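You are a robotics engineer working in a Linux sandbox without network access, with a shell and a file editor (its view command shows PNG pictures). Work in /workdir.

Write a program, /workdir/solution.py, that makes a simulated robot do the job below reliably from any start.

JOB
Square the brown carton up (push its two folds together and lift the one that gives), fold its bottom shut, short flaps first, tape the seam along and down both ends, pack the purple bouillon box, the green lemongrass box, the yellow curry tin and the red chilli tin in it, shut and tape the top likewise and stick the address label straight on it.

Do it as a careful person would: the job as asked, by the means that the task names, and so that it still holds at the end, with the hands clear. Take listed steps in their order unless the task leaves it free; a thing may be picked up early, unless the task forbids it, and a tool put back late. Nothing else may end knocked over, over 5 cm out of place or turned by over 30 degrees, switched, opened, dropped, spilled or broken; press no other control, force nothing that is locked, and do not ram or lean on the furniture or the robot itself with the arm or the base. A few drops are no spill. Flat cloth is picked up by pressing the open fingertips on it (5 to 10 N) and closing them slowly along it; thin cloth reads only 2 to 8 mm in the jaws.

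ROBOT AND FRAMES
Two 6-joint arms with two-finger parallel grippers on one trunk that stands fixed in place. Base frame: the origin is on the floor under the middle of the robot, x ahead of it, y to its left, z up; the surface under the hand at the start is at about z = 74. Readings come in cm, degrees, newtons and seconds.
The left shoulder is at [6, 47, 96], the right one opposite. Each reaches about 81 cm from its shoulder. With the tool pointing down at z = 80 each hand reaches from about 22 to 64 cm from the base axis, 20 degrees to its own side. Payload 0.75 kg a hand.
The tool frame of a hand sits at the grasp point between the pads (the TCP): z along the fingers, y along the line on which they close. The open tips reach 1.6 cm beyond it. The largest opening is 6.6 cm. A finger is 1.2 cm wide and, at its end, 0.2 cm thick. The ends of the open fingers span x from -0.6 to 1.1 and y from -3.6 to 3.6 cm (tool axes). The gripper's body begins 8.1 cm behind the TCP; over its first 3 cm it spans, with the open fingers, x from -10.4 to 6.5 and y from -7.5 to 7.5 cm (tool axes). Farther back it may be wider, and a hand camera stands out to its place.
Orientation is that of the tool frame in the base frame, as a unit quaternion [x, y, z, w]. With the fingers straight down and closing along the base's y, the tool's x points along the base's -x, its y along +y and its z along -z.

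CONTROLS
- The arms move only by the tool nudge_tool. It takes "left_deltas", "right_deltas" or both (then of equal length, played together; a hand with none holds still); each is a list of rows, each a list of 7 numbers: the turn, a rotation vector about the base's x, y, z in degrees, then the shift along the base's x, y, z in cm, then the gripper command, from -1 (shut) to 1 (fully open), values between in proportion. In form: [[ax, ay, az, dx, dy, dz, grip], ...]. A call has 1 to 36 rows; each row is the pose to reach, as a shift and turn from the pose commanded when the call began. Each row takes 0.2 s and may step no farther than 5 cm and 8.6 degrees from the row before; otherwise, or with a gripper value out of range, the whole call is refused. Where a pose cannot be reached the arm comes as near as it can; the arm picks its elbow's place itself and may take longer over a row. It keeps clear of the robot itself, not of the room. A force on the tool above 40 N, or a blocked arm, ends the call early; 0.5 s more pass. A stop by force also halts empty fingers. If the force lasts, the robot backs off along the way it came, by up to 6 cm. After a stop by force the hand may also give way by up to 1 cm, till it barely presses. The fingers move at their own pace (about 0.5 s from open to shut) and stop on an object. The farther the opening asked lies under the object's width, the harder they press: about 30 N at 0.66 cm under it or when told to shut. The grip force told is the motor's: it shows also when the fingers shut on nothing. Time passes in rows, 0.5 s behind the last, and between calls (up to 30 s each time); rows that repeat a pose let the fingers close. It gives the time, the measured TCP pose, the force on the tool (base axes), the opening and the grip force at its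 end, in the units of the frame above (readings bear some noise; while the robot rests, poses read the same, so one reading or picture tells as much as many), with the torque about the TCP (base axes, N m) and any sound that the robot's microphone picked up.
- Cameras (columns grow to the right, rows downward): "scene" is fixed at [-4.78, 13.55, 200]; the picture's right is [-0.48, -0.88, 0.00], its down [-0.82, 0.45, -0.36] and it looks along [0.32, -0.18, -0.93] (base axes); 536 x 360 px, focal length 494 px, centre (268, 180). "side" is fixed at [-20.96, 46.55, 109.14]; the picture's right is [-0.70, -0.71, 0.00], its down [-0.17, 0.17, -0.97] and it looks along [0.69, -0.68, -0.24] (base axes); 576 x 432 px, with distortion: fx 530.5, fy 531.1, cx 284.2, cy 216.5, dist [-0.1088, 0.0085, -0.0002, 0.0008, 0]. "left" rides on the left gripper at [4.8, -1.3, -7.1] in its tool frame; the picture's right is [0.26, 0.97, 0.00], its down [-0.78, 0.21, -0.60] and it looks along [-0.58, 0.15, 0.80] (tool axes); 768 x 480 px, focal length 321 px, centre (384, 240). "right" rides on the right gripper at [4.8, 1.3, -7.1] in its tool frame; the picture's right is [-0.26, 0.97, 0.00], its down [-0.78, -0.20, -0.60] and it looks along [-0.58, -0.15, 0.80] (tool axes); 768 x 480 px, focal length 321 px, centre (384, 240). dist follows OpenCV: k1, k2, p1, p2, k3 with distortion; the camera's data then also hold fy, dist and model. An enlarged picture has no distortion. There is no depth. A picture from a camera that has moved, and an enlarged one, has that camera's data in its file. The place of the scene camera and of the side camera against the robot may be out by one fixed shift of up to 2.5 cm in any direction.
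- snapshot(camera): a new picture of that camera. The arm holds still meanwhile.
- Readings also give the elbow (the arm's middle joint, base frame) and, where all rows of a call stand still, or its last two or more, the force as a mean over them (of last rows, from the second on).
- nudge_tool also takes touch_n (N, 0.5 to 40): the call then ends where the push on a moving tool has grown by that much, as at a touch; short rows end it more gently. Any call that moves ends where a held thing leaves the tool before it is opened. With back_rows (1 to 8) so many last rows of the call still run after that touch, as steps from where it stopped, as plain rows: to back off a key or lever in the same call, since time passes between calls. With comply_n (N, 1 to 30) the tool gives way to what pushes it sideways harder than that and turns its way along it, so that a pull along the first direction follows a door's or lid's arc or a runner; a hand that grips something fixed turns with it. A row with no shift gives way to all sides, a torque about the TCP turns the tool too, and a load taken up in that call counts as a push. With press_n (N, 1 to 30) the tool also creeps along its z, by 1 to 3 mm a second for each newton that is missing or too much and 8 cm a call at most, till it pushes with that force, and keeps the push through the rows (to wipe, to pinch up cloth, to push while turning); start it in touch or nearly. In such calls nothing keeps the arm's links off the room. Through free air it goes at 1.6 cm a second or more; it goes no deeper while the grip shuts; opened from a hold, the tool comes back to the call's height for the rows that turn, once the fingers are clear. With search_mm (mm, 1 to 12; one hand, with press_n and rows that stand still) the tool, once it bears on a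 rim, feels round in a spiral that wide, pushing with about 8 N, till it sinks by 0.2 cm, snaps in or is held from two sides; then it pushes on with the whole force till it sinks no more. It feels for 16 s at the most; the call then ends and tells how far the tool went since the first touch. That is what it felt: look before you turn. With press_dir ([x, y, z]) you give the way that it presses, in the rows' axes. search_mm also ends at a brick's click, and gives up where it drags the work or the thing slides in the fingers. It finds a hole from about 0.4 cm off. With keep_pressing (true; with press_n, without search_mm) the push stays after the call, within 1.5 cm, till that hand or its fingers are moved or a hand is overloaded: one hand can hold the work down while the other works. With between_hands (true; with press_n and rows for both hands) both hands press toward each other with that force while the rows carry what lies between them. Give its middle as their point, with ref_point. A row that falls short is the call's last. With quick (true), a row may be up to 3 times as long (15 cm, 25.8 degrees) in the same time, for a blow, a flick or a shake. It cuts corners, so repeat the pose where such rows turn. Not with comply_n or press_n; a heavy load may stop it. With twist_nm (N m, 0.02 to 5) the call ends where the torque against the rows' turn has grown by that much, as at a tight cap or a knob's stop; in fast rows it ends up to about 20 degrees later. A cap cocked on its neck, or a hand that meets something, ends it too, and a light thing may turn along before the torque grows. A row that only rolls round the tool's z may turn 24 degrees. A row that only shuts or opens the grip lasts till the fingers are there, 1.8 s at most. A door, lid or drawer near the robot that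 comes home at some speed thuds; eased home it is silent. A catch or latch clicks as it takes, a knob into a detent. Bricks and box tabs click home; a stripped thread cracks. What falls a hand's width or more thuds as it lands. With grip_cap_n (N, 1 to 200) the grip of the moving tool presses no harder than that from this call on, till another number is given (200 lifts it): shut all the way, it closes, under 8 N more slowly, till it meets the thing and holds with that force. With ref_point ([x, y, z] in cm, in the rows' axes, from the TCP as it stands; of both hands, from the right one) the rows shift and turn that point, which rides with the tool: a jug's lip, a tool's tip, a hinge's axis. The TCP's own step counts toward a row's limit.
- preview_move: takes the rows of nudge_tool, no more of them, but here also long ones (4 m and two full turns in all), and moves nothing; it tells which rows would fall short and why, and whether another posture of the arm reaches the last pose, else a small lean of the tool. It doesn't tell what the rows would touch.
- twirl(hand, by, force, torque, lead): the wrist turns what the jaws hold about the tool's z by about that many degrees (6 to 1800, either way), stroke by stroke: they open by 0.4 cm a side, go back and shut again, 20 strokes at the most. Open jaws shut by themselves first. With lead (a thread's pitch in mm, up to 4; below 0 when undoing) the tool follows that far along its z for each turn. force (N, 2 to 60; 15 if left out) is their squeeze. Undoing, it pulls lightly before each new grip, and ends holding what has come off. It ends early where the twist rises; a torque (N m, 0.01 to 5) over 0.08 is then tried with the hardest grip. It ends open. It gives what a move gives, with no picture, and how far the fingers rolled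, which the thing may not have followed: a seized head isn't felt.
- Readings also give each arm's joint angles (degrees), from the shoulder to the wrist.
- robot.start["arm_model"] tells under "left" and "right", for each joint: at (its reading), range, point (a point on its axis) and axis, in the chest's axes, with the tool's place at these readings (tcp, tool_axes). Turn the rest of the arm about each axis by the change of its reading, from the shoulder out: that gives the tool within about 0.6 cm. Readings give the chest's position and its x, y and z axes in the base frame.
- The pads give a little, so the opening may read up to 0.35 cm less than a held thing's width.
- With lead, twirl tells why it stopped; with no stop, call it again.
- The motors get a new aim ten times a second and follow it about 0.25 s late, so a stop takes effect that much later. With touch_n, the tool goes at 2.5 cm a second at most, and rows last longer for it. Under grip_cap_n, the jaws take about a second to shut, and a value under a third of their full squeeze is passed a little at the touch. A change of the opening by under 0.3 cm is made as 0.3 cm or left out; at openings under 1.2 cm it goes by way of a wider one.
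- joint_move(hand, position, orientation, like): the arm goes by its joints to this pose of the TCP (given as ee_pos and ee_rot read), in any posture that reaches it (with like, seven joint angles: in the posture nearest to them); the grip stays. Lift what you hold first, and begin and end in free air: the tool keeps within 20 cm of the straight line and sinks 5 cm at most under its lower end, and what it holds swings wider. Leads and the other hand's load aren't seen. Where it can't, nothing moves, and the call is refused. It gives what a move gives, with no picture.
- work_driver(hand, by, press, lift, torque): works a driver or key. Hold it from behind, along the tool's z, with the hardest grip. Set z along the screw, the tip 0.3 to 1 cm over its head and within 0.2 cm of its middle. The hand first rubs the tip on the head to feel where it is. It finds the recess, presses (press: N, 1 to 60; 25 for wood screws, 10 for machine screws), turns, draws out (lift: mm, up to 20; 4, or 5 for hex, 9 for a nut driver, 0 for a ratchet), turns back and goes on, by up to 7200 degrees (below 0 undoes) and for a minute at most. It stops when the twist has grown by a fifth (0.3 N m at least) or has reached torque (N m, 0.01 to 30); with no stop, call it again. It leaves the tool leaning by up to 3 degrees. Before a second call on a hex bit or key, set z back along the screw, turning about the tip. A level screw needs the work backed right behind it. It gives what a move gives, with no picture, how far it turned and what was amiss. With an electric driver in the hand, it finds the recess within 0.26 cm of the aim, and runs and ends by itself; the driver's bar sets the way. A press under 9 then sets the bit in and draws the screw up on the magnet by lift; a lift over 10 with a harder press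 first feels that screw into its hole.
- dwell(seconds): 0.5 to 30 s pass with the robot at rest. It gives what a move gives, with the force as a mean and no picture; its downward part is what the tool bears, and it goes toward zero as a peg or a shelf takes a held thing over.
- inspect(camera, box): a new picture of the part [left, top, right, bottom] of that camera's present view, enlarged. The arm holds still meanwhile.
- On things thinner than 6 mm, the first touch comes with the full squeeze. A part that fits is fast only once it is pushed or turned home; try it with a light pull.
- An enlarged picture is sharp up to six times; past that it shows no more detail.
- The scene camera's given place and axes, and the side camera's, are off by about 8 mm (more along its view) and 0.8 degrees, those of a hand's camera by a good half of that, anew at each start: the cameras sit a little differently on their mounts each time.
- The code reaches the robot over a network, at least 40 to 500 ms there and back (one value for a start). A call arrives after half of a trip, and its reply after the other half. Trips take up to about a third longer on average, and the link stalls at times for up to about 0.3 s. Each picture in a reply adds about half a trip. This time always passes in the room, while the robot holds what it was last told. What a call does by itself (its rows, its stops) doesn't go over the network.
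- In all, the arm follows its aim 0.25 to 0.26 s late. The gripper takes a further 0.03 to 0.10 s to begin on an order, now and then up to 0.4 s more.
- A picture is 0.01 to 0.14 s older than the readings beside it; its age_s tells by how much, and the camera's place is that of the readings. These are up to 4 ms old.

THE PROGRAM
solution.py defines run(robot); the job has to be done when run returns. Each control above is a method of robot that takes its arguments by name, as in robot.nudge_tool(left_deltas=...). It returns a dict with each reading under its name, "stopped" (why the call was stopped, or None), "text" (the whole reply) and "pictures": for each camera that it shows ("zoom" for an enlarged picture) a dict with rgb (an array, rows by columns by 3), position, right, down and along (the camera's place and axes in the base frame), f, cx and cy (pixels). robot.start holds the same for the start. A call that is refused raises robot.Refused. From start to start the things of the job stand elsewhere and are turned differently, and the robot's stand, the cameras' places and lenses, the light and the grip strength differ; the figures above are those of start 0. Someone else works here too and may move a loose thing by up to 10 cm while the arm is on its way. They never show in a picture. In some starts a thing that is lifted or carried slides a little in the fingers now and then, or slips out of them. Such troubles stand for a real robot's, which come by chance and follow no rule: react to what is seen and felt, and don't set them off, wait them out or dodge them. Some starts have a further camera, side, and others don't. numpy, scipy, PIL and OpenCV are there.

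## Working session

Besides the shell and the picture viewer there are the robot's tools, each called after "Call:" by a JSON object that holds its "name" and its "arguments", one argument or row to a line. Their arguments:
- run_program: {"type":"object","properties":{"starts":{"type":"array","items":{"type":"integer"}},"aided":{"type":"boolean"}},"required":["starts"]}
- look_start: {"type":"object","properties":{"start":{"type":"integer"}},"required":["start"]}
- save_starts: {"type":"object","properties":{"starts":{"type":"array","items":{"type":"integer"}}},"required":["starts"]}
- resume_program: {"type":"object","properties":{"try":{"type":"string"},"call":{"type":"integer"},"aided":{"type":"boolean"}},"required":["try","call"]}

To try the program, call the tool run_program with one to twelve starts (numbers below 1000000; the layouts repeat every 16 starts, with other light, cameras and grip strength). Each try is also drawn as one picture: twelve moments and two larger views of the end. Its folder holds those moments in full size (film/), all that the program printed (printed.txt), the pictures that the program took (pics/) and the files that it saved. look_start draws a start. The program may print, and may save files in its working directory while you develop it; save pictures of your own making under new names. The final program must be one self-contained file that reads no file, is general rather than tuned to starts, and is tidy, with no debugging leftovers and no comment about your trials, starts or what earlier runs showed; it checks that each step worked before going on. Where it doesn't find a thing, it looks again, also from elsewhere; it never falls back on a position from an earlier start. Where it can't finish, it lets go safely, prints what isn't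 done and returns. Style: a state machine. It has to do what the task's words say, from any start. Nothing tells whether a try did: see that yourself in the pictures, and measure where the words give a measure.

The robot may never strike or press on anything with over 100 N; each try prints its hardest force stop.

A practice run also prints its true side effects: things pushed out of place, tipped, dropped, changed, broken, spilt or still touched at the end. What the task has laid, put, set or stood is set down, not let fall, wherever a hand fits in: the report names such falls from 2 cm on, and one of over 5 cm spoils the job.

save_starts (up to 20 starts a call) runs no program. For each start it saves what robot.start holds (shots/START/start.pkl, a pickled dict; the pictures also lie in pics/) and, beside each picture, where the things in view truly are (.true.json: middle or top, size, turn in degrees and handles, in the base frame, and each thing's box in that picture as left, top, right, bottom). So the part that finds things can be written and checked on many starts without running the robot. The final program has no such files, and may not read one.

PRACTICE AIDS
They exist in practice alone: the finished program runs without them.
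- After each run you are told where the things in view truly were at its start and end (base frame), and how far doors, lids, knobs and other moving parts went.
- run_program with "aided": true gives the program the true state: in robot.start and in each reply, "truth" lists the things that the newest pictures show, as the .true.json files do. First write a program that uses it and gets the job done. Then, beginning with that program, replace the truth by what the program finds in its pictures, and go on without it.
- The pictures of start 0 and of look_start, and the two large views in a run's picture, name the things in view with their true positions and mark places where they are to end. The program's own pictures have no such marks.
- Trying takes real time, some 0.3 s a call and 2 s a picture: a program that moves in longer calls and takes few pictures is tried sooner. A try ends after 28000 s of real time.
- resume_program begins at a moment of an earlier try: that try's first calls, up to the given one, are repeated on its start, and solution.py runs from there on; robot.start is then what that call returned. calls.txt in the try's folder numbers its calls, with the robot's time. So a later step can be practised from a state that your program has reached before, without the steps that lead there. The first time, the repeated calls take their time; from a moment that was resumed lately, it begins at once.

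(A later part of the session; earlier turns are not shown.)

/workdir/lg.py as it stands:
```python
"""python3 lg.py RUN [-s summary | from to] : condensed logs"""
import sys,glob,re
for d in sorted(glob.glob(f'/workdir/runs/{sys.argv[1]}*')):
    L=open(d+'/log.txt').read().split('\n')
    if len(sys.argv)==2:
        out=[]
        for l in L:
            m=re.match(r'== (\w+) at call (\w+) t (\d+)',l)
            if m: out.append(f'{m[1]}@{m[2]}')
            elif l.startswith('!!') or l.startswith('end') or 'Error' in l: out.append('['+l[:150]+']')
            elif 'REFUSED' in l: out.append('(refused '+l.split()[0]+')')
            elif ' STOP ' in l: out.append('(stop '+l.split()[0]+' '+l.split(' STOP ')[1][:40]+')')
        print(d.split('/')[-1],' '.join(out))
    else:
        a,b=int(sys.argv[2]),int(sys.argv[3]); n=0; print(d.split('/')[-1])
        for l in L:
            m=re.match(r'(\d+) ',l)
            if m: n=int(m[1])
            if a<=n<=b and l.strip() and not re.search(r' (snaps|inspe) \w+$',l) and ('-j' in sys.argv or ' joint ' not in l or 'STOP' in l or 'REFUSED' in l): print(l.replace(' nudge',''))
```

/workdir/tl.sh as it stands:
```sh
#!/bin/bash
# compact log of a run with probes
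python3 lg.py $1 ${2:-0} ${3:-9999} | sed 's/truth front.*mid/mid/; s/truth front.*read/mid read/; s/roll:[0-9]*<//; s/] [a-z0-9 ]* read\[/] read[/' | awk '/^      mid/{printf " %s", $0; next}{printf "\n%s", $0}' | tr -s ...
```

```bash
cd /workdir && ls runs/133_start89 runs/133_start89/film | head -80; ./tl.sh 133_start89 222 275 200
```

```text
runs/133_start89:
box_150.pkl
box_151.pkl
box_155.pkl
box_162.pkl
box_163.pkl
box_168.pkl
box_176.pkl
box_184.pkl
box_188.pkl
box_205.pkl
box_214.pkl
box_220.pkl
box_226.pkl
box_269.pkl
box_270.pkl
box_276.pkl
box_311.pkl
box_317.pkl
box_352.pkl
box_358.pkl
box_393.pkl
box_399.pkl
box_434.pkl
box_440.pkl
box_475.pkl
box_481.pkl
box_516.pkl
box_517.pkl
box_523.pkl
calls.txt
f066_020_0.jpg
f068_021_0.jpg
f069_022_0.jpg
f070_023_0.jpg
f071_024_0.jpg
f072_025_0.jpg
f074_026_0.jpg
f076_027_0.jpg
f077_028_0.jpg
f078_029_0.jpg
f079_030_0.jpg
f080_031_0.jpg
f085_032_0.jpg
f100_033_0.jpg
f101_034_0.jpg
f102_035_0.jpg
f103_036_0.jpg
f104_037_0.jpg
f107_038_0.jpg
f114_039_0.jpg
f150_040_0.jpg
f151_041_0.jpg
f155_042_0.jpg
f155_042_1.jpg
f162_043_0.jpg
f162_043_1.jpg
f163_044_0.jpg
f163_044_1.jpg
f163_044_2.jpg
f168_045_0.jpg
f168_045_1.jpg
f176_046_0.jpg
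f176_046_1.jpg
f184_047_0.jpg
f184_047_1.jpg
f184_047_2.jpg
f188_048_0.jpg
f188_048_1.jpg
f205_049_0.jpg
f205_049_1.jpg
f205_049_2.jpg
f214_050_0.jpg
f214_050_1.jpg
f214_050_2.jpg
f220_051_0.jpg
f220_051_1.jpg
f226_052_0.jpg
f226_052_1.jpg
f228_053_0.jpg

133_start89
222 320s long_flaps:1703 L15 tip[38.9 -12.2 92.4] lag[-0.4 1 -3.6] a5 F[3 -7 18] w4.46
223 321s long_flaps:1708 R5 tip[36.4 -21.2 100.2] lag[0.2 0.1 -0.2] a1 F[1 -0 -4] w6.60
 fit 226_052 card share 0.83 n 350 x[42.1 -15.2 -43.3 87.2 90. 90. 90. 90. 1.8 -1.7 -1.4 1.8] sd 0.04 mid[42.3 -15.2 86.6] b90 f90 l90 r94 sq87
== fetch_gun at call 224 t 324 cpu 17
 fit 228_053 red share 0.93 n 124 x[47.4 -47. -9.2] sd 0.05 | tin [36.9, 17.5, 75.8] 82.0 t0
229 326s fetch_gun:1742 R1 tip[33.1 -69.4 104.9] lag[0 -0.1 0 ] a0 F[4 -3 2] w6.60
 fit 231_054 red share 0.92 n 97 x[47.3 -47.1 -8.5] sd 0.07 | tin [36.9, 17.5, 75.8] 82.0 t0 | gun [47.1, -47.2, 76.9] -9.0 t0
232 331s fetch_gun:1745 R7 tip[42.2 -48.1 75.4] lag[0.1 -0.1 -0 ] a0 F[1 0 3] w6.60
233 332s fetch_gun:1746 R2 tip[42.2 -48.1 75.4] lag[0.2 -0.1 0 ] a1 F[0 0 4] w2.28
234 340s fetch_gun:1752 R36 tip[51.5 -32.8 112.9] lag[0.1 0 0.7] a2 F[10 1 -0] w2.18
235 341s fetch_gun:1752 R3 tip[54.7 -29.4 112.3] lag[0 -0.1 0.8] a2 F[1 -1 0] w2.18
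== hang_gun at call 235 t 341 cpu 18
236 344s hang_gun:1761 R7 tip[57.2 -27.4 111.6] lag[0 -0 0.8] a1 F[-9 -1 -8] w2.18
 fit 238_055 tape share 0.46 n 102 x[0.8 0.2 0.5 -0.5 -3.5 -0.6] sd 0.21 roll [58.3 -30.3 103.5] roller [54.5 -26.2 92.8] | gun [57.5, -29.8, 107.0] 2.0 t92
239 345s hang_gun:1772 R3 tip[57.5 -27.4 112.4] lag[-0 -0 0.8] a1 F[-10 -3 -9] w2.18
 fit 241_056 tape share 0.47 n 103 x[0.1 0.1 -0.1 -0.1 -0.5 -0.6] sd 0.21 roll [58.2 -30.6 104.4] roller [54.1 -26.9 93.7] | gun [57.6, -29.9, 107.9] -75.0 t89
== tape at call 239 t 345 cpu 18
242 348s tape:1841 R6 tip[58.5 -27.9 107 ] lag[0.1 -0.1 0.4] a1 F[4 0 2] w0.00 M[-19 12 9] | heard: thud STOP stopped in row 6 (right hand): the held thing left the tool; the commanded pose is now the
 tape:1841 roll:1798 move:329 move:441 play:422 mid[ 41.5 -14.4 86.6] b88 f88 l90 r94 sq87
!! tape: stopped in row 6 (right hand): the held thing left the tool; the commanded pose is now the measured one
246 356s lay_gun:2197<let_go:1318 R36 tip[43.4 -38 107 ] lag[0.2 -0.1 -1.2] a2 F[8 2 5] w0.00
247 358s lay_gun:2197<let_go:1318 R2 tip[43.4 -37.3 104.5] lag[0.2 -0 -1.1] a1 F[1 -0 2] w0.00
248 360s lay_gun:2198<let_go:1318 R9 tip[43.4 -37.3 104.4] lag[0.2 -0 -1 ] a1 F[-0 -1 2] w6.60
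!! while letting go: TEST DROP 0
249 361s clear:1310<let_go:1318 R2 tip[43.2 -37.1 104.5] lag[0.2 -0.1 -0.1] a1 F[-3 -0 -4] w6.60
250 362s clear:1310<let_go:1318 L2 tip[39.2 -13.1 95.2] lag[-0.2 0.7 -2.1] a3 F[0 -0 -4] w6.58
251 364s clear:1313<let_go:1318 L8 tip[37.2 -11.1 105.8] lag[-0.2 1 -4.1] a5 F[0 -1 -5] w6.57
== find_gun at call 255 t 371 cpu 18
 fit 257_057 red share 0.19 n 25 x[67.4 -43.8 -79.8] sd 0.13 | tin [36.9, 17.5, 75.8] 82.0 t0
 fit 259_058 red share 0.23 n 30 x[67.4 -43.8 -79.7] sd 0.12 | tin [36.9, 17.5, 75.8] 82.0 t0
 fit 261_059 red share 0.26 n 30 x[65.8 -41.1 82.9] sd 0.13 | tin [36.9, 17.5, 75.8] 82.0 t0
 fit 264_060 red share 0.19 n 25 x[64.7 -40.4 83. ] sd 0.14 | tin [36.9, 17.5, 75.8] 82.0 t0
 fit 267_061 red share 0.25 n 22 x[66.9 -34.6 -160.2] sd 0.33 | tin [36.9, 17.5, 75.8] 82.0 t0
== hold_shut at call 268 t 384 cpu 20
 fit 269_062 card share 0.66 n 151 x[41.7 -14.7 -42.3 85. 87.7 90. 89.8 90. 3. -1.7 -0.9 0.3] sd 0.09
 truth front[36.1 -19.8 86.6] yaw -42.0 tilt 90 
 fit 270_063 card share 0.77 n 340 x[41.4 -14.4 -42.3 88. 82.6 90. 89.8 90. 3.5 -1.7 -0.5 2. ] sd 0.04
 truth front[36.1 -19.8 86.6] yaw -42.0 tilt 90 
271 386s hold_shut:1983 L1 tip[32.7 69.5 104.8] lag[0.2 0.1 -0 ] a0 F[0 1 -4] w6.57
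274 393s hold_shut:1985 L14 tip[37.4 -11.2 92.4] lag[-0.6 1 -3.2] a4 F[2 -7 18] w6.56
```

```bash
cd /workdir && ls runs/133_start89 | grep -v '^f[0-9]\|^box_' ; ls runs/133_start89/pics | sed -n 60,100p; cat runs/133_start89/printed.txt | tail -20
```

```text
calls.txt
film
film.png
job_119.4_make_room.pkl
job_119.4_stand_up.pkl
job_169.8_square.pkl
job_215.1_short_flaps.pkl
job_292.8_long_flaps.pkl
job_323.5_fetch_gun.pkl
job_341.4_hang_gun.pkl
job_345.1_tape.pkl
job_371.0_find_gun.pkl
job_384.4_hold_shut.pkl
job_393.4_fetch_gun.pkl
job_413.7_find_gun.pkl
job_427.2_hold_shut.pkl
job_435.4_fetch_gun.pkl
job_456.1_find_gun.pkl
job_469.5_hold_shut.pkl
job_477.7_fetch_gun.pkl
job_498.0_find_gun.pkl
job_5.3_calibrate.pkl
job_511.6_hold_shut.pkl
job_520.0_fetch_gun.pkl
job_540.4_find_gun.pkl
job_553.7_hold_shut.pkl
job_562.0_fetch_gun.pkl
job_582.5_find_gun.pkl
job_596.2_hold_shut.pkl
job_604.6_fetch_gun.pkl
job_625.0_find_gun.pkl
job_638.5_hold_shut.pkl
job_85.7_make_room.pkl
job_85.7_take_stock.pkl
log.txt
pics
printed.txt
solution.py
084_zoom.png
085_zoom.json
085_zoom.png
086_zoom.json
086_zoom.png
087_scene.json
087_scene.png
088_zoom.json
088_zoom.png
089_scene.json
089_scene.png
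090_zoom.json
090_zoom.png
091_zoom.json
091_zoom.png
092_zoom.json
092_zoom.png
093_zoom.json
093_zoom.png
094_zoom.json
094_zoom.png
100_left.json
100_left.png
117_scene.json
117_scene.png
118_zoom.json
118_zoom.png
119_zoom.json
119_zoom.png
120_zoom.json
120_zoom.png
121_zoom.json
121_zoom.png
122_zoom.json
122_zoom.png
125_right.json
125_right.png
133_right.json
133_right.png
177_zoom.json
177_zoom.png
tape: stopped in row 6 (right hand): the held thing left the tool; the commanded pose is now the measured one
while letting go: TEST DROP 0
fetch_gun: did not find the tape gun
fetch_gun: did not find the tape gun
fetch_gun: did not find the tape gun
fetch_gun: did not find the tape gun
fetch_gun: did not find the tape gun
fetch_gun: did not find the tape gun
Not done: tape its bottom, pack the goods, fold its top, tape its top, stick the label on, put the gun back.
```

```bash
cd /workdir && cat src/p4_things.py
```

```text
# -------------------------------------------------------------------- things

BOARD, FLAP = 0.35, 7.55
FRONT, RIGHT, BACK, LEFT = range(4)
HALVES = 11, 7.5, 11, 7.5
CUBE = grid((0, 1), (0, 1), (0, 1))
ROLLER, HANDLE = V(14.15, -5.05, 0), V(-4.8, -1.8, 0)
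GUN_LEVEL = 2.9


def carton_solids(square, upper, lower):
    """Walls and flaps in the front wall's frame: x along it, y from the upper flaps to the lower ones, z inward.
    square is the angle between the walls; a flap's angle is 0 when open and 90 when shut."""
    across, corner, out = V(cosd(square), 0, sind(square)), V(-11, 0, BOARD / 2), []
    for k, (d, length) in enumerate(((X, 22), (across, 15), (-X, 22), (-across, 15))):
        outward, half = V(d[2], 0, -d[0]), (5.1, 4.72)[k % 2]
        out.append(corner - Y * half + CUBE @ np.array([d * length, Y * 2 * half, outward * BOARD]))
        for end, a in ((-Y, upper[k]), (Y, lower[k])):
            along, face = end * cosd(a) - outward * sind(a), outward * cosd(a) + end * sind(a)
            hinge = corner + end * half + (outward - face) * BOARD / 2 + d * BOARD
            out.append(hinge + CUBE @ np.array([d * (length - 2 * BOARD), along * FLAP, face * BOARD]))
        corner = corner + d * length
    return np.array(out)


def alike(*solids):
    """The solids with equally many corners."""
    return np.array([np.resize(S, (max(map(len, solids)), 3)) for S in solids])


FLAT_CARTON = carton_solids(2, [0] * 4, [0] * 4) + Z * BOARD / 2
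GUN_RED = alike(drum(3.7, 0.9, 3.7, (2.4, 2.6)), grid((-15.3, -2.4), (-2.85, -0.75), (-1.5, 1.5)))
UPTURNED_GUN_RED = np.maximum(GUN_RED, [[(-99, 2.2, -9)], [(-99, -9, -9)]]).clip(None, [[(99, 9, 9)], [(-3.8, 9, 9)]]) * (1, -1, 1)
GUN_TAPE = alike(drum(3.7, 0.9, 5.42, (-2.4, 2.4)), drum(*ROLLER[:2], 1.25, (-2.4, 2.4)))


class Thing:
    """Something rigid that lies on the table. place is its x, y and yaw, once it has been seen.
    extents are the blocks that it takes up; region and yaws tell where it is sought."""

    def __init__(self, name, colour, solids, extents, region, yaws, around=None):
        self.name, self.colour, self.solids, self.extents = name, colour, solids, extents
        self.region, self.yaws, self.around, self.place, self.level = region, yaws, around, None, 0.0

    def posed(self, place):
        return shifted(on_table(*place), Z * self.level)

    @property
    def pose(self):
        return self.posed(self.place)

    @property
    def points(self):
        return at(self.pose, self.solids).reshape(-1, 3)

    def blocks(self, place=None):
        return [block(self.posed(self.place if place is None else place), *extent) for extent in self.extents]

    def fit(self, views, place, spread=0.8, reach=12):
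        """Refine a place; tells whether the thing is there."""
        spread = spread, spread, 5 * spread if len(self.yaws) > 1 else 1e-3
        fit = Fit(views, self.colour, lambda x: at(self.posed(x), self.solids), place, spread, reach)
        found = fit.share > 0.55 and fit.count > 14 and np.trace(fit.cov[:2, :2]) < 0.06
        if found:
            self.place = fit.x
        return found

    def match(self, view, region=None):
        """The best contrast in a picture, and its x, y and yaw."""
        top = TABLE + self.level + self.solids[0][:, 2].max() - 0.3
        return search(view, self.colour, self.solids, top, region or self.region, self.yaws, self.around)

    def seek(self, view, region=None):
        """The likeliest place in a picture, or None."""
        score, *place = self.match(view, region)
        return V(*place) if score > 0.3 else None


class Gun(Thing):
    """The tape gun, lying with its hub up (face 1), as it is used, or with its plate up (face -1)."""

    def __init__(self, face, region, yaws):
        self.face = face
        parts = ((-15.4, -2), (-3, -0.6), 4.6, 0), ((-1.8, 9.2), (-4.6, 6.4), 6, 5.5), ((-3, 15.4), (-6.3, -1), 5.5, 0)
        extents = [(x, sorted(face * V(*y)), (0, height), rounding) for x, y, height, rounding in parts]
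        super().__init__('tape gun', 'red', (GUN_RED if face > 0 else UPTURNED_GUN_RED) + Z * GUN_LEVEL, extents, region, yaws)


class Good(Thing):
    """One of the things to pack; row is its side of the carton."""

    def __init__(self, name, colour, size, row):
        length, self.width, self.height = size
        self.row, self.round, r = row, length == self.width, self.width / 2
        extent = (-length / 2, length / 2), (-r, r), (0, self.height)
        if self.round:
            solids = alike(drum(0, 0, r - 0.3, (self.height - 0.05, self.height)), drum(0, 0, r - 0.12, (0, self.height - 0.9)))
            self.hull = drum(0, 0, r, extent[2])
        else:
            solids, self.hull = alike(grid(*extent)), grid(*extent, 4)
        super().__init__(name, colour, solids, [extent + (r * self.round,)], (18, 68, -34, 36), [0] if self.round else range(0, 180, 6))

    def grasp(self, side, lean, off=0.0, roll=0.0):
        """Tool pose in the thing's frame; the hand leans toward the given side, where its camera is, and rolls across it."""
        return pose(turn(Z, side)) @ tip_pose(turn(X, roll) @ aim(tilt(-X, lean), X), V(off, roll / 70, self.height - 2.5 + abs(roll) / 25))

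    def sides(self, step):
        return range(0, 360, step if self.round else 180)


def new_things():
    """The goods in the order of packing, the flat carton, the tape gun and the label on its feeder."""
    goods = [Good('purple bouillon box', 'purple', (9.8, 5.0, 3.2), 1), Good('green lemongrass box', 'green', (11.0, 4.4, 3.4), -1),
             Good('yellow curry tin', 'yellow', (5.2, 5.2, 3.8), 1), Good('red chilli tin', 'red', (4.6, 4.6, 3.6), -1)]
    flat = Thing('carton', 'card', FLAT_CARTON, [((-11.4, 26.4), (-12.7, 12.7), (0, 1.4))], (22, 62, -36, 10), range(-150, -28, 4))
    gun = Gun(1, (26, 72, -68, -20), range(-80, 81, 4))
    paper, feeder = ((-5.7, 5.7), (-3.8, 3.8), (7.48, 7.52)), ((-3.4, 8.5), (-6, 6), (0, 7.5))
    overhang = (-6, 0), (-4.1, 4.1), (5.4, 7.8)
    label = Thing('address label', 'paper', alike(grid(*paper)), [overhang, feeder], (42, 70, -4, 32), range(-50, 51, 4), [grid(*feeder)])
    return goods, flat, gun, label


class Box:
    """The erected carton, which stands on its open flaps or, once upright, on its taped bottom.
    state holds its x, y and yaw, the angle between its walls and the angles of its upper and lower flaps.
    known names the upper flaps whose angle is certain: the short ones while untouched, and all once they are shut.
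    Its frame lies on the table under its middle, with x along the seam to the right and y to the back."""

    def __init__(self, place, square, upright):
        self.name, self.upright, self.level = 'carton', upright, 5.25 if upright else 12.6
        self.state = np.r_[place, square, [0] * 4, [90 * upright] * 4].astype(float)
        self.top, self.known = self.level + 5.1 + BOARD, {LEFT, RIGHT}

    @property
    def pose(self):
        return on_table(*self.state[:3])

    @property
    def flaps(self):
        return self.state[4:8]

    def solids(self, state):
        T = on_table(*state[:3]) @ pose(np.column_stack([X, -Z, Y]), Z * self.level - 7.5 * heading(state[3]) - Y * BOARD / 2)
        return at(T, carton_solids(state[3], state[4:8], state[8:]))

    @property
    def points(self):
        return self.solids(self.state).reshape(-1, 3)

    def blocks(self):
        """The space within the walls, up to the highest flap, and the upper flaps."""
        x = 11 + BOARD + 7.5 * abs(cosd(self.state[3]))
        return [block(self.pose, (-x, x), (-7.5 - BOARD, 7.5 + BOARD), (0, self.points[:, 2].max() - TABLE))] + [
            block(self.hinge(k) @ pose(turn(X, -self.flaps[k])), (-half, half), (-BOARD, 3 * (self.flaps[k] < 10)), (0, FLAP))
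            for k, half in enumerate(HALVES)]

    def room_inside(self, points):
        """Clearance from the inner faces of the upper flaps and, with a margin as the hand could land on their rim, of the walls."""
        walls = [block(self.hinge(k), (-half, half), (-9, 0), (-10, 0)) for k, half in enumerate(HALVES)]
        flaps = [block(self.hinge(k) @ pose(turn(X, -self.flaps[k])), (-half, half), (-9, 0), (0, FLAP)) for k, half in enumerate(HALVES)]
        return min(distance(walls, points).min() - 0.6, distance(flaps, points).min())

    def hinge(self, k):
        """Frame in the middle of an upper flap's crease: y inward, z up."""
        across = heading(self.state[3])
        middle, inward = ((-7.5 * across, Y), (11 * X, np.cross(Z, across)), (7.5 * across, -Y), (-11 * X, np.cross(across, Z)))[k]
        return self.pose @ pose(np.column_stack([np.cross(inward, Z), inward, Z]), middle + Z * (self.level + (5.1, 4.72)[k % 2]))

    def short_flap_angle(self, k, views):
        """The angle at which a short flap's free edge lies on the sharpest change from card to something else."""
        def contrast(view, card, a):
            edge = at(self.hinge(k), [on_flap(a, FLAP, -BOARD / 2, x) for x in range(-6, 7)])
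            uv = view.pixel(edge)
            d = unit(uv[-1] - uv[0])[::-1] * (1, -1) * 0.55 * view.f / view.local(edge)[:, 2:]
            d *= np.sign(d[6] @ (view.pixel(self.hinge(k)[:3, 3]) - uv[6]))
            free = ((uv > 20) & (uv < view.size - 20)).all(1) & (sample(view.dark, uv + d) + sample(view.dark, uv - d) < 1.2)
            if free.sum() < 4:
                return 0.05
            uv, d = uv[free], d[free]
            on_card = np.minimum(sample(card, uv + d), sample(card, uv + 2 * d)) > 0.4
            steps = [np.median((sample(x, uv + d) - sample(x, uv - d)) * on_card) for x in (np.log(view.light), view.chroma)]
            return np.abs(steps).sum() * on_card.mean() ** 2
        cards = [view.tint('card') * (view.chroma < 0.8) for view in views]
        return max(range(-10, 108, 3), key=lambda a: sum(np.sqrt(contrast(*x, a)) for x in zip(views, cards)) * (1.1 if a > 82 else 1))

    def fit(self, views, least, wide=False):
        """Refine the state by the carton's silhouette, of which at least that share must be found; wide looks far around."""
        state = self.state.copy()
        vary = lambda i, values: likeliest(views, 'card', self.solids, [state + np.eye(12)[i] * (x - state[i]) for x in values])
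        for span in (12, 6, 3) if wide else ():
            for i, scale in ((0, 1), (1, 1), (2, 5), (0, 1), (1, 1), (2, 5)):
                state = vary(i, state[i] + scale * np.linspace(-span, span, 13))
        free = np.array([k not in self.known for k in range(-4, 8)])
        spread = np.r_[1, 1, 4, 2.5, [6] * 4, [0.5 if self.upright else 5] * 4]
        fit = Fit(views, 'card', self.solids, state, np.where(free, spread, 0.01), 24, 3.0)
        found = fit.share > least and fit.count > 50
        if found:
            self.state = fit.x
        return found


def on_flap(a, r, off=0.0, x=0.0):
    """In a hinge's frame: the point r from the crease and off above the outer face of a flap at the angle a."""
    return V(x, r * sind(a) - (BOARD + off) * cosd(a), r * cosd(a) + (BOARD + off) * sind(a))


def flap_pinch(a, camera, lean=0.0, r=5.3, x=0.0):
    """Tool pose round a flap, with the camera toward x (1) or -x (-1) and the hand leaning that way."""
    return tip_pose(turn(X, -a) @ aim(tilt(-camera * X, lean), camera * X), on_flap(a, r, -BOARD / 2, x))


def fingertip(p, camera, out, lean=0.0, width=OPEN):
    """Tool pose with the inner fingertip at p, the hand tilted out over the wall."""
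    R = aim(tilt(Y, out) * cosd(lean) - camera * X * sind(lean), camera * X)
    return tip_pose(R, p, np.sign(R[1, 1]) * (width / 2 + 0.1))


def give(a, most):
    """How far arm and carton yield while a flap is pushed through the angle a."""
    return Y * most * np.clip(a / 25, 0, 1) * max(0, cosd(a)) * (1 + a / 150)


def tuck(camera, first, out):
    """Rows of angle, tool pose and opening that push a short flap round and squeeze it to its wall."""
    rows = []
    for a in np.r_[np.arange(first, 90, 7.5), np.linspace(90, 161, 10)]:
        p = on_flap(a, np.interp(a, (90, 161), (5.6, 4.7)), 0.1, -1.5 * camera) + give(a, 1.0)
        t = np.interp(a, (0, 80, 161), (out, 22, 17))
        width = OPEN if a < 100 else min(OPEN, (p[1] + 0.3) / cosd(t))
        rows.append((a, fingertip(p, camera, t, np.interp(a, (50, 100), (0, 12)), width), width))
    return rows


def gun_pose(x, z, lean):
    """The hanging gun in the frame of the carton's top: its roller at x and z, its handle leaning to the left."""
    along = tilt(X, lean)
    R = np.column_stack([along, np.cross(-Y, along), -Y])
    return pose(R, V(x, 0, z) - R @ ROLLER)
```

```bash
cd /workdir && cat src/p5_bench.py
```

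```text
# ----------------------------------------------------------------- the bench

class Bench:
    """What is known of the table: finds the things and moves the goods about."""

    def __init__(self, robot):
        self.hands = Hands(robot)
        self.eyes = Eyes(self.hands)
        self.left, self.right = self.hands.arms
        self.goods, self.flat, self.gun, self.label = new_things()
        self.packed, self.failed, self.box = [], [], None
        self.edge, self.border, self.work = None, None, None
        self.put_back, self.leeway = None, 0.35

    @property
    def loose(self):
        return [good for good in self.goods if good not in self.packed]

    def note(self, thing):
        self.hands.obstacles[thing.name] = thing.blocks()

    def park(self, *arms):
        for arm in arms:
            if np.abs(arm.reading - PARKED).max() > 5:
                arm.travel(PARKED + arm.offset)

    def peek(self, arm, target, sides):
        """A hand camera's picture of a point, from one of the offsets in sides."""
        poses = [arm.look_pose(target + side, target, heading(a) + Z / 5) for side in sides for a in range(0, 360, 30)]
        poses = [T for T in poses if self.hands.allows(arm, [T], room=3)]
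        if not poses:
            raise Trouble('no place to look from')
        arm.goto([arm.choose(poses, lambda T: [T])])
        return self.eyes.hand(arm)

    def views(self, region, arms):
        """Pictures of a region: from the scene camera, again with the free arms out of its way, then from their cameras."""
        yield self.eyes.scene()
        self.park(*arms)
        yield self.eyes.scene()
        x0, x1, y0, y1 = region
        for y in np.interp((0.5, 0.2, 0.8), (0, 1), (y0, y1)):
            target = V((x0 + x1) / 2, y, TABLE)
            arm = min(arms, key=lambda arm: norm(arm.shoulder - target))
            yield self.peek(arm, target, [unit((arm.shoulder - target) * (1, 1, 0)) * d + Z * 38 for d in (10, 18, 26)])
            self.park(arm)

    def confirm(self, thing, view, place):
        """Measure a thing that a picture suggests at a place."""
        if place is None:
            return False
        close = view if view.arm else self.eyes.scene(at(thing.posed(place), thing.solids))
        if thing.fit([close], place, 1.0):
            self.note(thing)
            return True
        return False

    def locate(self, things, arms):
        missing = list(things)
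        for view in self.views(np.array([t.region for t in things]).mean(0), arms):
            missing = [t for t in missing if not self.confirm(t, view, t.seek(view))]
            if not missing:
                return
        raise Trouble('did not find the ' + ' and the '.join(t.name for t in missing))

    def sight(self, thing, arm):
        """A last look with the hand that is about to take a thing."""
        expected, views = thing.place, [self.eyes.hand(arm)]
        if not (thing.fit(views, expected, 0.6, 10) or thing.fit(views + [self.eyes.scene(thing.points)], expected, 0.6, 10)):
            raise Trouble(f'the {thing.name} is not where it was')
        self.note(thing)

    def see_box(self, *arms, needed=True):
        """Fit the carton to the scene camera's picture and to those of the given hands; gives the pictures."""
        views = [self.eyes.scene(self.box.points)] + [self.eyes.hand(arm) for arm in arms]
        found = self.box.fit(views, 0.68 if needed else 0.58)
        if needed and not (found or self.box.fit([self.eyes.scene()] + views, 0.55, wide=True)):
            raise Trouble('the carton does not look as it should')
        self.note(self.box)
        return views

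    # Moving the goods

    def grasps(self, good, arm, place, kinds, blocks=None):
        """The grasps (tool poses in the thing's frame) by which an arm can take a good at a place, but none that has failed twice."""
        for kind in kinds:
            for side in good.sides(20):
                K = good.grasp(side, *kind)
                T = on_table(*place) @ K
                if sum(a is arm and (gap(T, F) < (1.5, 30)).all() for a, F in self.failed) < 2 and self.can_hold(good, arm, T, blocks):
                    yield K

    def can_hold(self, good, arm, T, blocks=None):
        return self.hands.allows(arm, [shifted(T, Z * 6), T], blocks or self.hands.blocks([good.name]), good.width + 1.7, self.leeway)

    def packing_grasps(self, good, place, blocks=None):
        return self.grasps(good, self.right, place, [(30, 0), (18, 0)] if good.round else [(8, 0.7), (0, 2), (14, 0)], blocks)

    def moving_grasps(self, good, arm, place, blocks=None):
        kinds = [(15, 0), (30, 0), (-15, 0), (-28, 0)] if good.round else [(0, 0), (15, 0), (0, 2), (28, 1), (-15, 0), (0, 0, 14), (0, 0, -14)]
        return self.grasps(good, arm, place, kinds, blocks)

    def packable(self, good, place, blocks=None):
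        return next(self.packing_grasps(good, place, blocks), None) is not None

    def later_blocks(self):
        """What will stand on the table, apart from the goods, while the carton is packed."""
        box = self.box
        if not (box and box.upright):
            box = Box(self.work + Y, 90, True)
            box.flaps[[FRONT, BACK]] = -28
        return box.blocks() + self.gun.blocks() + self.label.blocks()

    def gettable(self, good, place):
        blocks = self.later_blocks()
        return self.packable(good, place, blocks) or next(self.moving_grasps(good, self.left, place, blocks), None) is not None

    def free_places(self, good, keep_clear):
        """Places on the table with room for a good, the nearest first."""
        blocks, places = self.hands.blocks([good.name]), []
        for x in np.arange(self.edge + 2.5, 60, 1.5):
            for y in np.arange(-30, 22, 1.5):
                for yaw in [0] if good.round else range(0, 180, 15):
                    hull = at(on_table(x, y, yaw), good.hull[good.hull[:, 2] == 0] + Z)
                    if hull[:, 0].min() > self.edge - 0.5 and hull[:, 0].max() < 62 and hull[:, 1].max() < self.border:
                        room = min(distance(blocks, hull).min(), distance(keep_clear, hull).min() + 1.2)
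                        if room > 1.5:
                            places.append((norm(good.place[:2] - (x, y)) - 2.5 * min(room, 4), x, y, yaw))
        return [V(*place[1:]) for place in sorted(places)]

    def plan_move(self, good, keep_clear, suits):
        """Arm, grasp and goal for moving a good to a place that suits, or None."""
        grasps = [(arm, K) for arm in self.hands.arms for K in self.moving_grasps(good, arm, good.place)]
        places = self.free_places(good, keep_clear) if grasps else []
        for spare, place in [(spare, place) for spare in (0.7, 0.2) for place in places]:
            if all(suits(place + spare * d) for d in (Y, X, -Y, -X, 0)):
                for arm, K in grasps:
                    for yaw in sorted(good.sides(40), key=lambda yaw: abs(wrap(place[2] + yaw - good.place[2]))):
                        if self.can_hold(good, arm, on_table(*place + (0, 0, yaw)) @ K):
                            return arm, K, place + (0, 0, yaw)
        return None

    def take(self, good, arm, K):
        other = self.left if arm is self.right else self.right
        self.park(other)
        arm.grip(min(OPEN, good.width + 1.7), hold=0)
        arm.goto([shifted(good.pose @ K, Z * 6), good.pose @ K])
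        arm.move(shifted(good.pose @ K, Z * 4.5))
        self.sight(good, arm)
        T = good.pose @ K
        arm.move(shifted(T, Z * 4))
        arm.settle(shifted(T, Z * 4))
        self.failed.append((arm, T))
        for z in (1.3, 0):
            lag = arm.lag[2]
            arm.shift(Z * (T[2, 3] + z - arm.pose[2, 3]), cm=1.0, loaded=True)
            if arm.lag[2] < min(lag, 0) - 0.75 and arm.pose[2, 3] - T[2, 3] > 1:
                raise Trouble(f'the hand has met something over the {good.name}')
        arm.grip(0, hold=3, grip_cap_n=22 if good.round else 12)
        if abs(arm.width - good.width) > 0.8:
            raise Trouble(f'missed the {good.name}')
        self.failed.clear()
        K = inv(good.pose) @ arm.pose
        arm.held, origin = at(inv(K), good.hull), good.place
        self.put_back = lambda: self.set_down(good, arm, K, origin)
        del self.hands.obstacles[good.name]
        arm.shift(Z * 6, cm=2, carrying=True)

    def check_grip(self, good, arm):
        if abs(arm.width - good.width) > 0.8:
            self.put_back = None
            raise Trouble(f'lost the {good.name}')

    def release(self, good, arm):
        self.put_back, arm.held = None, np.zeros((0, 3))
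        arm.grip(min(OPEN, good.width + 0.8), grip_cap_n=200)

    def set_down(self, good, arm, K, place):
        self.check_grip(good, arm)
        T = on_table(*place) @ K
        arm.goto([shifted(T, Z * 6), T])
        self.check_grip(good, arm)
        arm.move([shifted(T, Z * 1.5), shifted(T, Z * 0.7), T], cm=1.5, loaded=True, carrying=True)
        self.release(good, arm)
        good.place = place
        self.note(good)
        arm.shift(Z * 7, loaded=True)

    def move_good(self, good, arm, K, place):
        self.take(good, arm, K)
        self.set_down(good, arm, K, place)
        self.park(arm)

    def move_aside(self, good, keep_clear):
        """Take a good out of the way, to a place from which it can be packed later."""
        later = self.later_blocks() + self.hands.blocks([good.name, 'carton'])
        plan = good is self.loose[0] and self.plan_move(good, keep_clear, lambda place: self.packable(good, place, later))
        plan = plan or self.plan_move(good, keep_clear, lambda place: self.gettable(good, place))
        if plan:
            self.move_good(good, *plan)
        return bool(plan)

    def bring_in_reach(self, good):
        """Move a good to where the right hand can take it, or else one that blocks this: aside, or first into that hand's reach.
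        Failing that, slide the carton away from it."""
        keep_clear = self.box.blocks()
        hand_over = lambda good: self.plan_move(good, keep_clear, lambda place: self.packable(good, place))
        for blockers in (group for n in range(4) for group in combinations(self.loose[1:], n)):
            for other in blockers:
                del self.hands.obstacles[other.name]
            plan = hand_over(good)
            for other in blockers:
                self.note(other)
            if not plan:
                continue
            if not blockers:
                return self.move_good(good, *plan)
            wanted = [block(on_table(*place), (-7.5, 7.5), (-6, 6), (0, 5)) for place in (plan[2], good.place)]
            if any(self.move_aside(other, keep_clear + wanted) for other in blockers):
                return None
            for other in blockers:
                plan = not self.packable(other, other.place) and hand_over(other)
                if plan:
                    return self.move_good(other, *plan)
        goal = self.box_place_away_from(good)
        if norm(goal[:2] - self.box.state[:2]) > 2.5:
            return self.slide_box(goal)
        self.no_plan(f'no way to get at the {good.name}')

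    def box_place_away_from(self, good):
        others, now = self.hands.blocks(['carton']), self.box.state[:3]
        foot = lambda place: at(on_table(*place), grid((-11.5, 11.5), (-8, 8), (1, 1), (9, 7, 1)))
        way = lambda place: np.vstack([foot(now + (place - now) * t) for t in (0.5, 1)])
        places = [self.work + (x, y, a) for x in range(-4, 7, 2) for y in range(-10, 1, 2) for a in (-20, -10, 0, 10)]
        free = [place for place in places if foot(place)[:, 0].min() > self.edge - 1 and distance(others, way(place)).min() > 1]
        return max([now] + free, key=lambda place: min(distance(good.blocks(), foot(place)).min(), 10) - norm(place - now) / 20)

    def no_plan(self, why):
        """Give up for now; the next attempt makes do with less room round the hand."""
        self.leeway = max(0.0, self.leeway - 0.2)
        raise Trouble(why)
```

View /workdir/runs/133_start89/film.png

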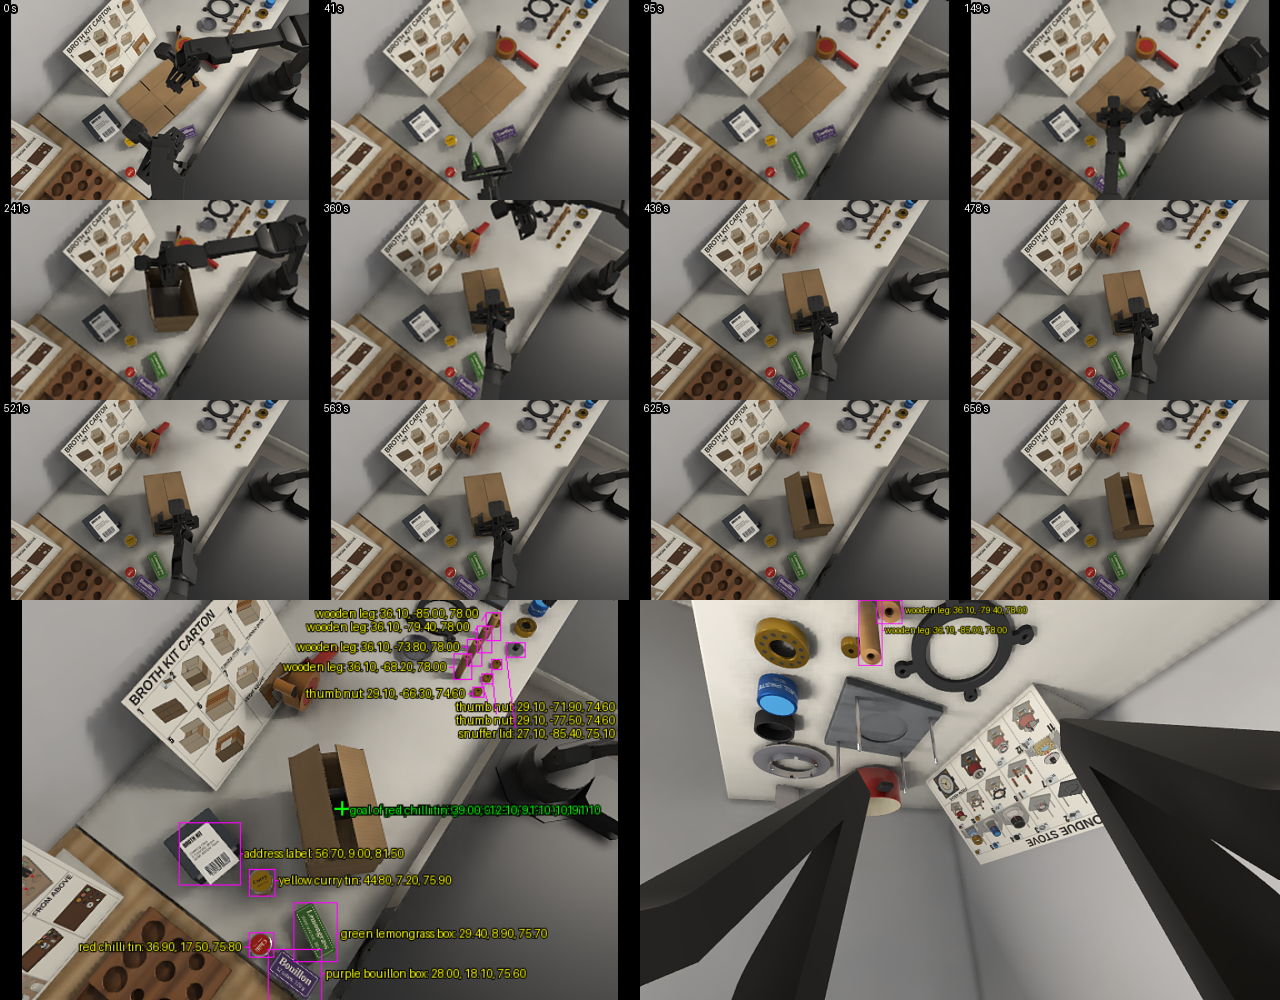

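View /workdir/runs/133_start80/film.png

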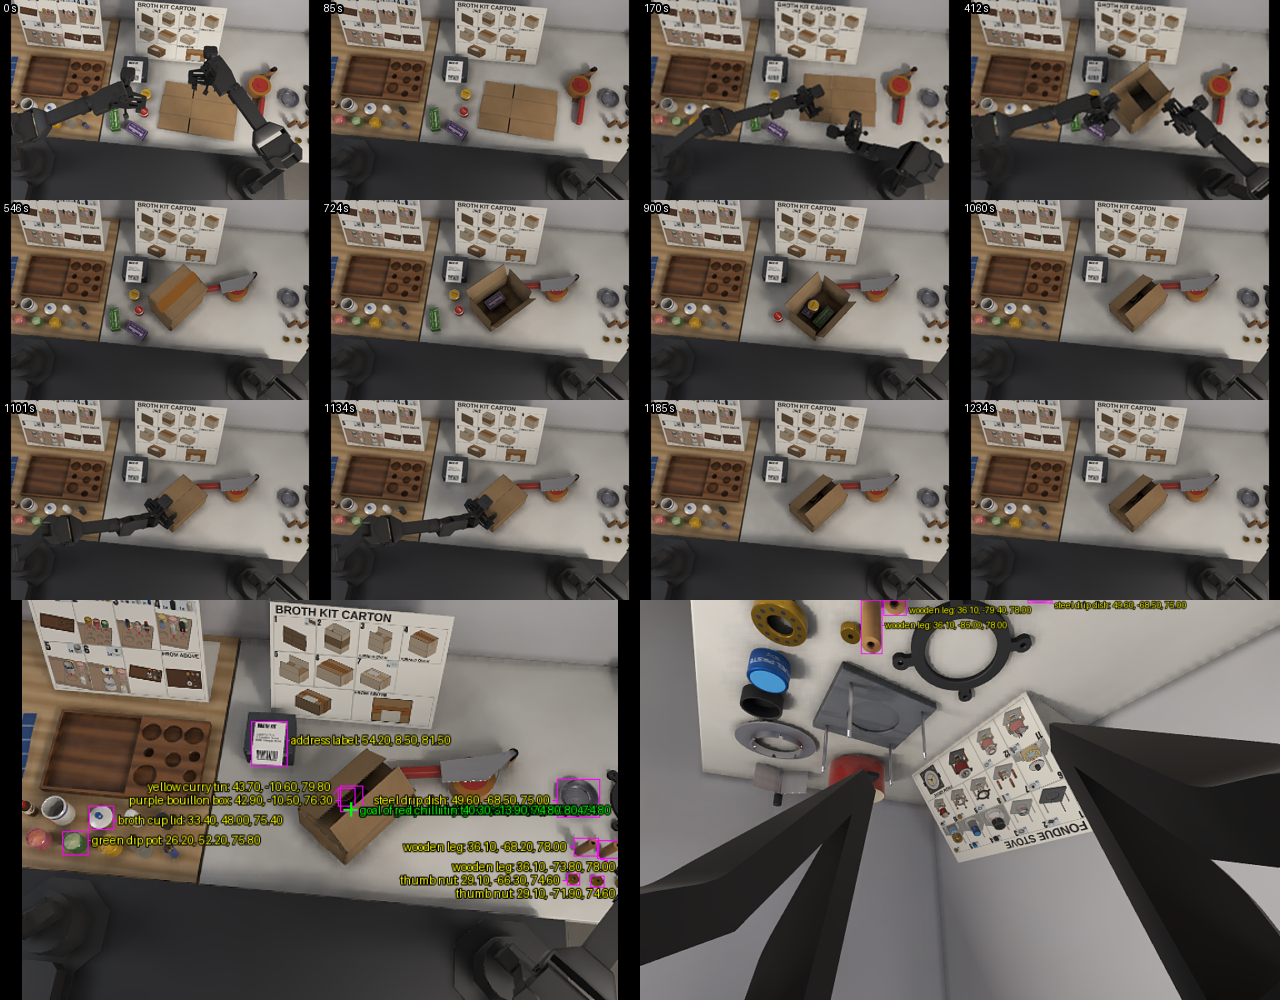

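```bash
cd /workdir && cat tmp/fixture.py; ./tl.sh 133_start80 366 396 220 | cut -c1-240; echo; ./tl.sh 133_start77 305 326 220 | cut -c1-240; cat tmp/rg.py
```

```text
# ---- test fixture (development only): let the gun go on its first return, and slide the carton once while packing
_lay, _pack = Job.lay_gun, Job.pack
def lay_gun(self):
    if not hasattr(self, 'dropped'):
        self.dropped, arm, home = True, self.right, self.gun_home
        k = int(self.label.place[1] * 10) % 5
        over = [self.with_gun(-11, 4, 25), self.with_gun(0, 4, 0), self.with_gun(14, 4, 0)]
        way = self.gun_lift(home)[-2:2:-1][:k + 1]
        arm.move(over + way + [shifted(way[-1], V(0, 4, -12))], deg=8, loaded=True, carrying=True)
        arm.grip(OPEN, hold=8)
        raise Trouble(f'TEST DROP {k}')
    _lay(self)
def pack(self):
    if not hasattr(self, 'slid') and len(self.packed) == int(self.label.place[0] * 10) % 3:
        self.slid = True
        self.park(self.left, self.right); self.see_box(); self.locate(self.loose, self.hands.arms)
        goal = self.box_place_away_from(min(self.loose, key=lambda g: distance(self.box.blocks(), at(g.pose, g.hull)).min()))
        print('TEST SLIDE', goal - self.work)
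        self.slide_box(goal)
    return _pack(self)
Job.lay_gun, Job.pack = lay_gun, pack

133_start80
366 514s tape:1867 R8 tip[24.2 5.3 110.4] lag[0.1 -0.1 0.8] a2 F[0 -12 -8] w2.24 M[2 46 16]
367 516s tape:1869 L6 tip[45.9 -0.4 96.8] lag[0 -0.1 -0.1] a0 F[2 -2 -4] w6.60
== return_gun at call 367 t 516 cpu 21
370 527s lay_gun:2197<return_gun:1898 R36 tip[43.7 -51.4 115.2] lag[-0 -0.1 0.2] a0 F[0 1 -6] w2.18
371 529s lay_gun:2197<return_gun:1898 R6 tip[43.3 -47.4 103 ] lag[0.4 -0.1 0.4] a1 F[10 -0 -1] w2.18
372 532s lay_gun:2198<return_gun:1898 R9 tip[43.4 -47.4 103.5] lag[0.4 -0.1 -0.1] a0 F[5 0 -0] w6.60 | heard: thud
 return_gun:1898 lay_gun:2199
 truth front[ 36.3 -19. 86.6] yaw -41.0 tilt 90 f90 r97
!! return_gun: TEST DROP 3
376 533s clear:1310<let_go:1318 R2 tip[43.1 -47.4 103.5] lag[0.3 0 -0.1] a0 F[7 -1 2] w6.60
377 534s clear:1310<let_go:1318 L2 tip[33.2 70 105 ] lag[0.1 0.1 -0.2] a0 F[4 2 -0] w6.60
== find_gun at call 378 t 537 cpu 21
 fit 380_081 red share 0.60 n 68 x[50.9 -38. -75. ] sd 0.11 | tin [36.2, 4.3, 75.8] -130.0 t0
 fit 381_082 card share 0.91 n 260 x[41.6 -13.3 -40.9 86.9 90. 90. 90. 90. 1.1 -6.9 1.3 2. ] sd 0.04
 truth front[36.3 -19. 86.6] yaw -41.0 tilt 90 
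 find_gun:1913 rescue_gun:1940
 truth front[ 36.3 -19. 86.6] yaw -41.0 tilt 90 
!! find_gun: no way to get at the fallen gun
385 541s clear:1310<let_go:1318 R2 tip[33 -69.4 105 ] lag[0.1 -0 -0 ] a0 F[3 -3 0] w6.60
386 542s clear:1310<let_go:1318 L2 tip[33.1 70 105.2] lag[0 0 -0.2] a0 F[2 3 -2] w6.60
== find_gun at call 386 t 542 cpu 23
 fit 388_083 red share 0.62 n 70 x[50.9 -38.1 -75.2] sd 0.11 | tin [36.2, 4.3, 75.8] -130.0 t0
 fit 389_084 card share 0.90 n 250 x[41.6 -13.4 -40.9 86.9 90. 90. 90. 90. 1.1 -7.1 1.3 2. ] sd 0.04
 truth front[36.3 -19. 86.6] yaw -41.0 tilt 90 
 find_gun:1913 rescue_gun:1940
 truth front[ 36.3 -19. 86.6] yaw -41.0 tilt 90 
!! find_gun: no way to get at the fallen gun
393 545s clear:1310<let_go:1318 R2 tip[32.9 -69.3 105.1] lag[0 -0.1 -0.2] a0 F[4 -3 0] w6.60
394 546s clear:1310<let_go:1318 L2 tip[33 69.9 105.5] lag[0.1 0 -0.2] a0 F[4 2 -1] w6.60
== find_gun at call 394 t 546 cpu 24
 fit 396_085 red share 0.60 n 67 x[50.9 -38.1 -75.1] sd 0.11 | tin [36.2, 4.3, 75.8] -130.0 t0



133_start77
305 450s tape:1867 R8 tip[22.4 3.1 110.2] lag[0.2 -0 0.8] a2 F[1 -10 -7] w2.18 M[2 46 11]
306 452s tape:1869 L6 tip[44.1 -1.7 96.5] lag[-0.1 -0.2 0.2] a0 F[0 -1 -4] w6.59
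== return_gun at call 306 t 452 cpu 36
309 463s lay_gun:2197<return_gun:1898 R36 tip[43.7 -51.8 115.3] lag[0 0.2 0.1] a0 F[-2 1 -6] w2.18
310 468s lay_gun:2197<return_gun:1898 R22 tip[42 -54.7 103.2] lag[0.2 0 0.2] a1 F[10 -2 -1] w2.18
311 471s lay_gun:2198<return_gun:1898 R9 tip[42 -54.7 103.7] lag[0.2 -0 -0.3] a0 F[7 -2 3] w6.59 | heard: thud
 return_gun:1898 lay_gun:2199
 truth front[ 36.5 -20.8 86.6] yaw -36.0 tilt 90 r97
!! return_gun: TEST DROP 4
315 472s clear:1310<let_go:1318 R2 tip[42 -54.7 103.8] lag[0 -0 -0.1] a0 F[8 -1 2] w6.59
316 473s clear:1310<let_go:1318 L2 tip[32.5 69.5 104.4] lag[0.1 0.1 -0.1] a0 F[2 2 -3] w6.59
== find_gun at call 317 t 476 cpu 36
 fit 319_071 red share 0.92 n 122 x[35. -34.1 -0.3] sd 0.05 | tin [52.9, 10.4, 75.8] -53.0 t0
 fit 320_072 card share 0.89 n 216 x[40.9 -15. -36.5 87.7 90. 90. 90. 90. 2.4 2.2 -1.7 0.2] sd 0.04
 truth front[36.5 -20.8 86.6] yaw -36.0 tilt 90 
 find_gun:1913 rescue_gun:1940
 truth front[ 36.5 -20.8 86.6] yaw -36.0 tilt 90 
!! find_gun: no way to get at the fallen gun
324 481s clear:1310<let_go:1318 R2 tip[32.7 -69 104.7] lag[0.1 -0 0.1] a0 F[2 -1 -2] w6.59
325 482s clear:1310<let_go:1318 L2 tip[32.5 69.5 104.7] lag[0 0.1 -0.1] a0 F[2 1 -2] w6.59
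== find_gun at call 325 t 482 cpu 39

from lib import *
rng=np.random.default_rng(0)
class Done(Exception): pass
for f in sorted(glob.glob('runs/129_*/job_*return_gun.pkl'))[::3]:
    j=load_job(f); j.see_box=lambda *a,**k: None; j.right.held=np.zeros((0,3))
    def grip(*a,**k): raise Done
    j.right.grip=grip; out=''
    land=j.right.shoulder+unit((j.gun_bed[:3,3]-j.right.shoulder)*(1,1,0))*42
    while len(out)<24:
        g=Gun(rng.choice((1,-1)),None,[0,1]); yaw=rng.uniform(-180,180); g.place=np.r_[(land-heading(yaw)*rng.uniform(0,14)+rng.normal(0,4,3))[:2],yaw]
        P=g.points
        if P[:,0].min()<22 or P[:,1].min()<-62 or distance(j.box.blocks(),P).min()<0.5: continue
        try: j.rescue_gun(g)
        except Done: out+='+'
        except Trouble: out+='-'; print('   ',g.face,g.place.round(),'tail',at(g.pose,V(-13.3,0,0))[:2].round())
    print(f[14:16],place_of(j.gun_bed).round(),out,flush=True)
```

```bash
cd /workdir && for d in $(ls -d runs/1[0-3]*_start*); do if [ -f $d/printed.txt ]; then r=$(grep -h 'left the tool\|lost the\|slipped' $d/printed.txt | cut -c1-60 | sort | uniq -c | tr '\n' ';'); [ -n "$r" ] && echo "$d $r"; fi; done | head -40; ls -d runs/1[0-3]*_start* | wc -l;  ls -d runs/*_start* | sed 's/.*_start//' | sort -n | uniq | wc -l; grep -l 'fetch_gun at' runs/*/log.txt | sed 's/.*_start//; s/\/.*//' | sort -n | uniq | wc -l
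```

```text
runs/100_start40       1 return_gun: stopped in row 21 (right hand): the held thing l;
runs/100_start46       1 pack: stopped (left hand): the held thing left the tool; the;      1 while letting go: lost the yellow curry tin;
runs/105_start56       1 pack: stopped in row 4 (right hand): the held thing left the;      1 while letting go: lost the red chilli tin;
runs/105_start59       1 pack: stopped in row 4 (left hand): the held thing left the ;      1 while letting go: lost the yellow curry tin;
runs/105_start60       1 pack: stopped in row 4 (left hand): the held thing left the ;      1 while letting go: lost the yellow curry tin;
runs/105_start61       1 fetch_gun: stopped in row 31 (right hand): the held thing le;      1 while letting go: the gun has slipped from the hand;
runs/116_start64       1 pack: stopped in row 4 (right hand): the held thing left the;      1 while letting go: lost the purple bouillon box;
runs/116_start79       1 return_gun: stopped in row 36 (right hand): the held thing l;
runs/127_start79       1 experiment stopped in row 5 (right hand): the held thing lef;
runs/129_start72       1 pack: stopped in row 4 (right hand): the held thing left the;      1 while letting go: lost the yellow curry tin;
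runs/129_start84       1 pack: stopped (left hand): the held thing left the tool; the;      1 pack: stopped in row 4 (right hand): the held thing left the;      2 while letting go: lost the purple bouillon box;
runs/129_start86       1 pack: stopped in row 4 (left hand): the held thing left the ;      1 while letting go: lost the red chilli tin;
runs/132_start89       1 return_gun: stopped in row 10 (right hand): the held thing l;
runs/133_start89       1 tape: stopped in row 6 (right hand): the held thing left the;
90
76
52
```

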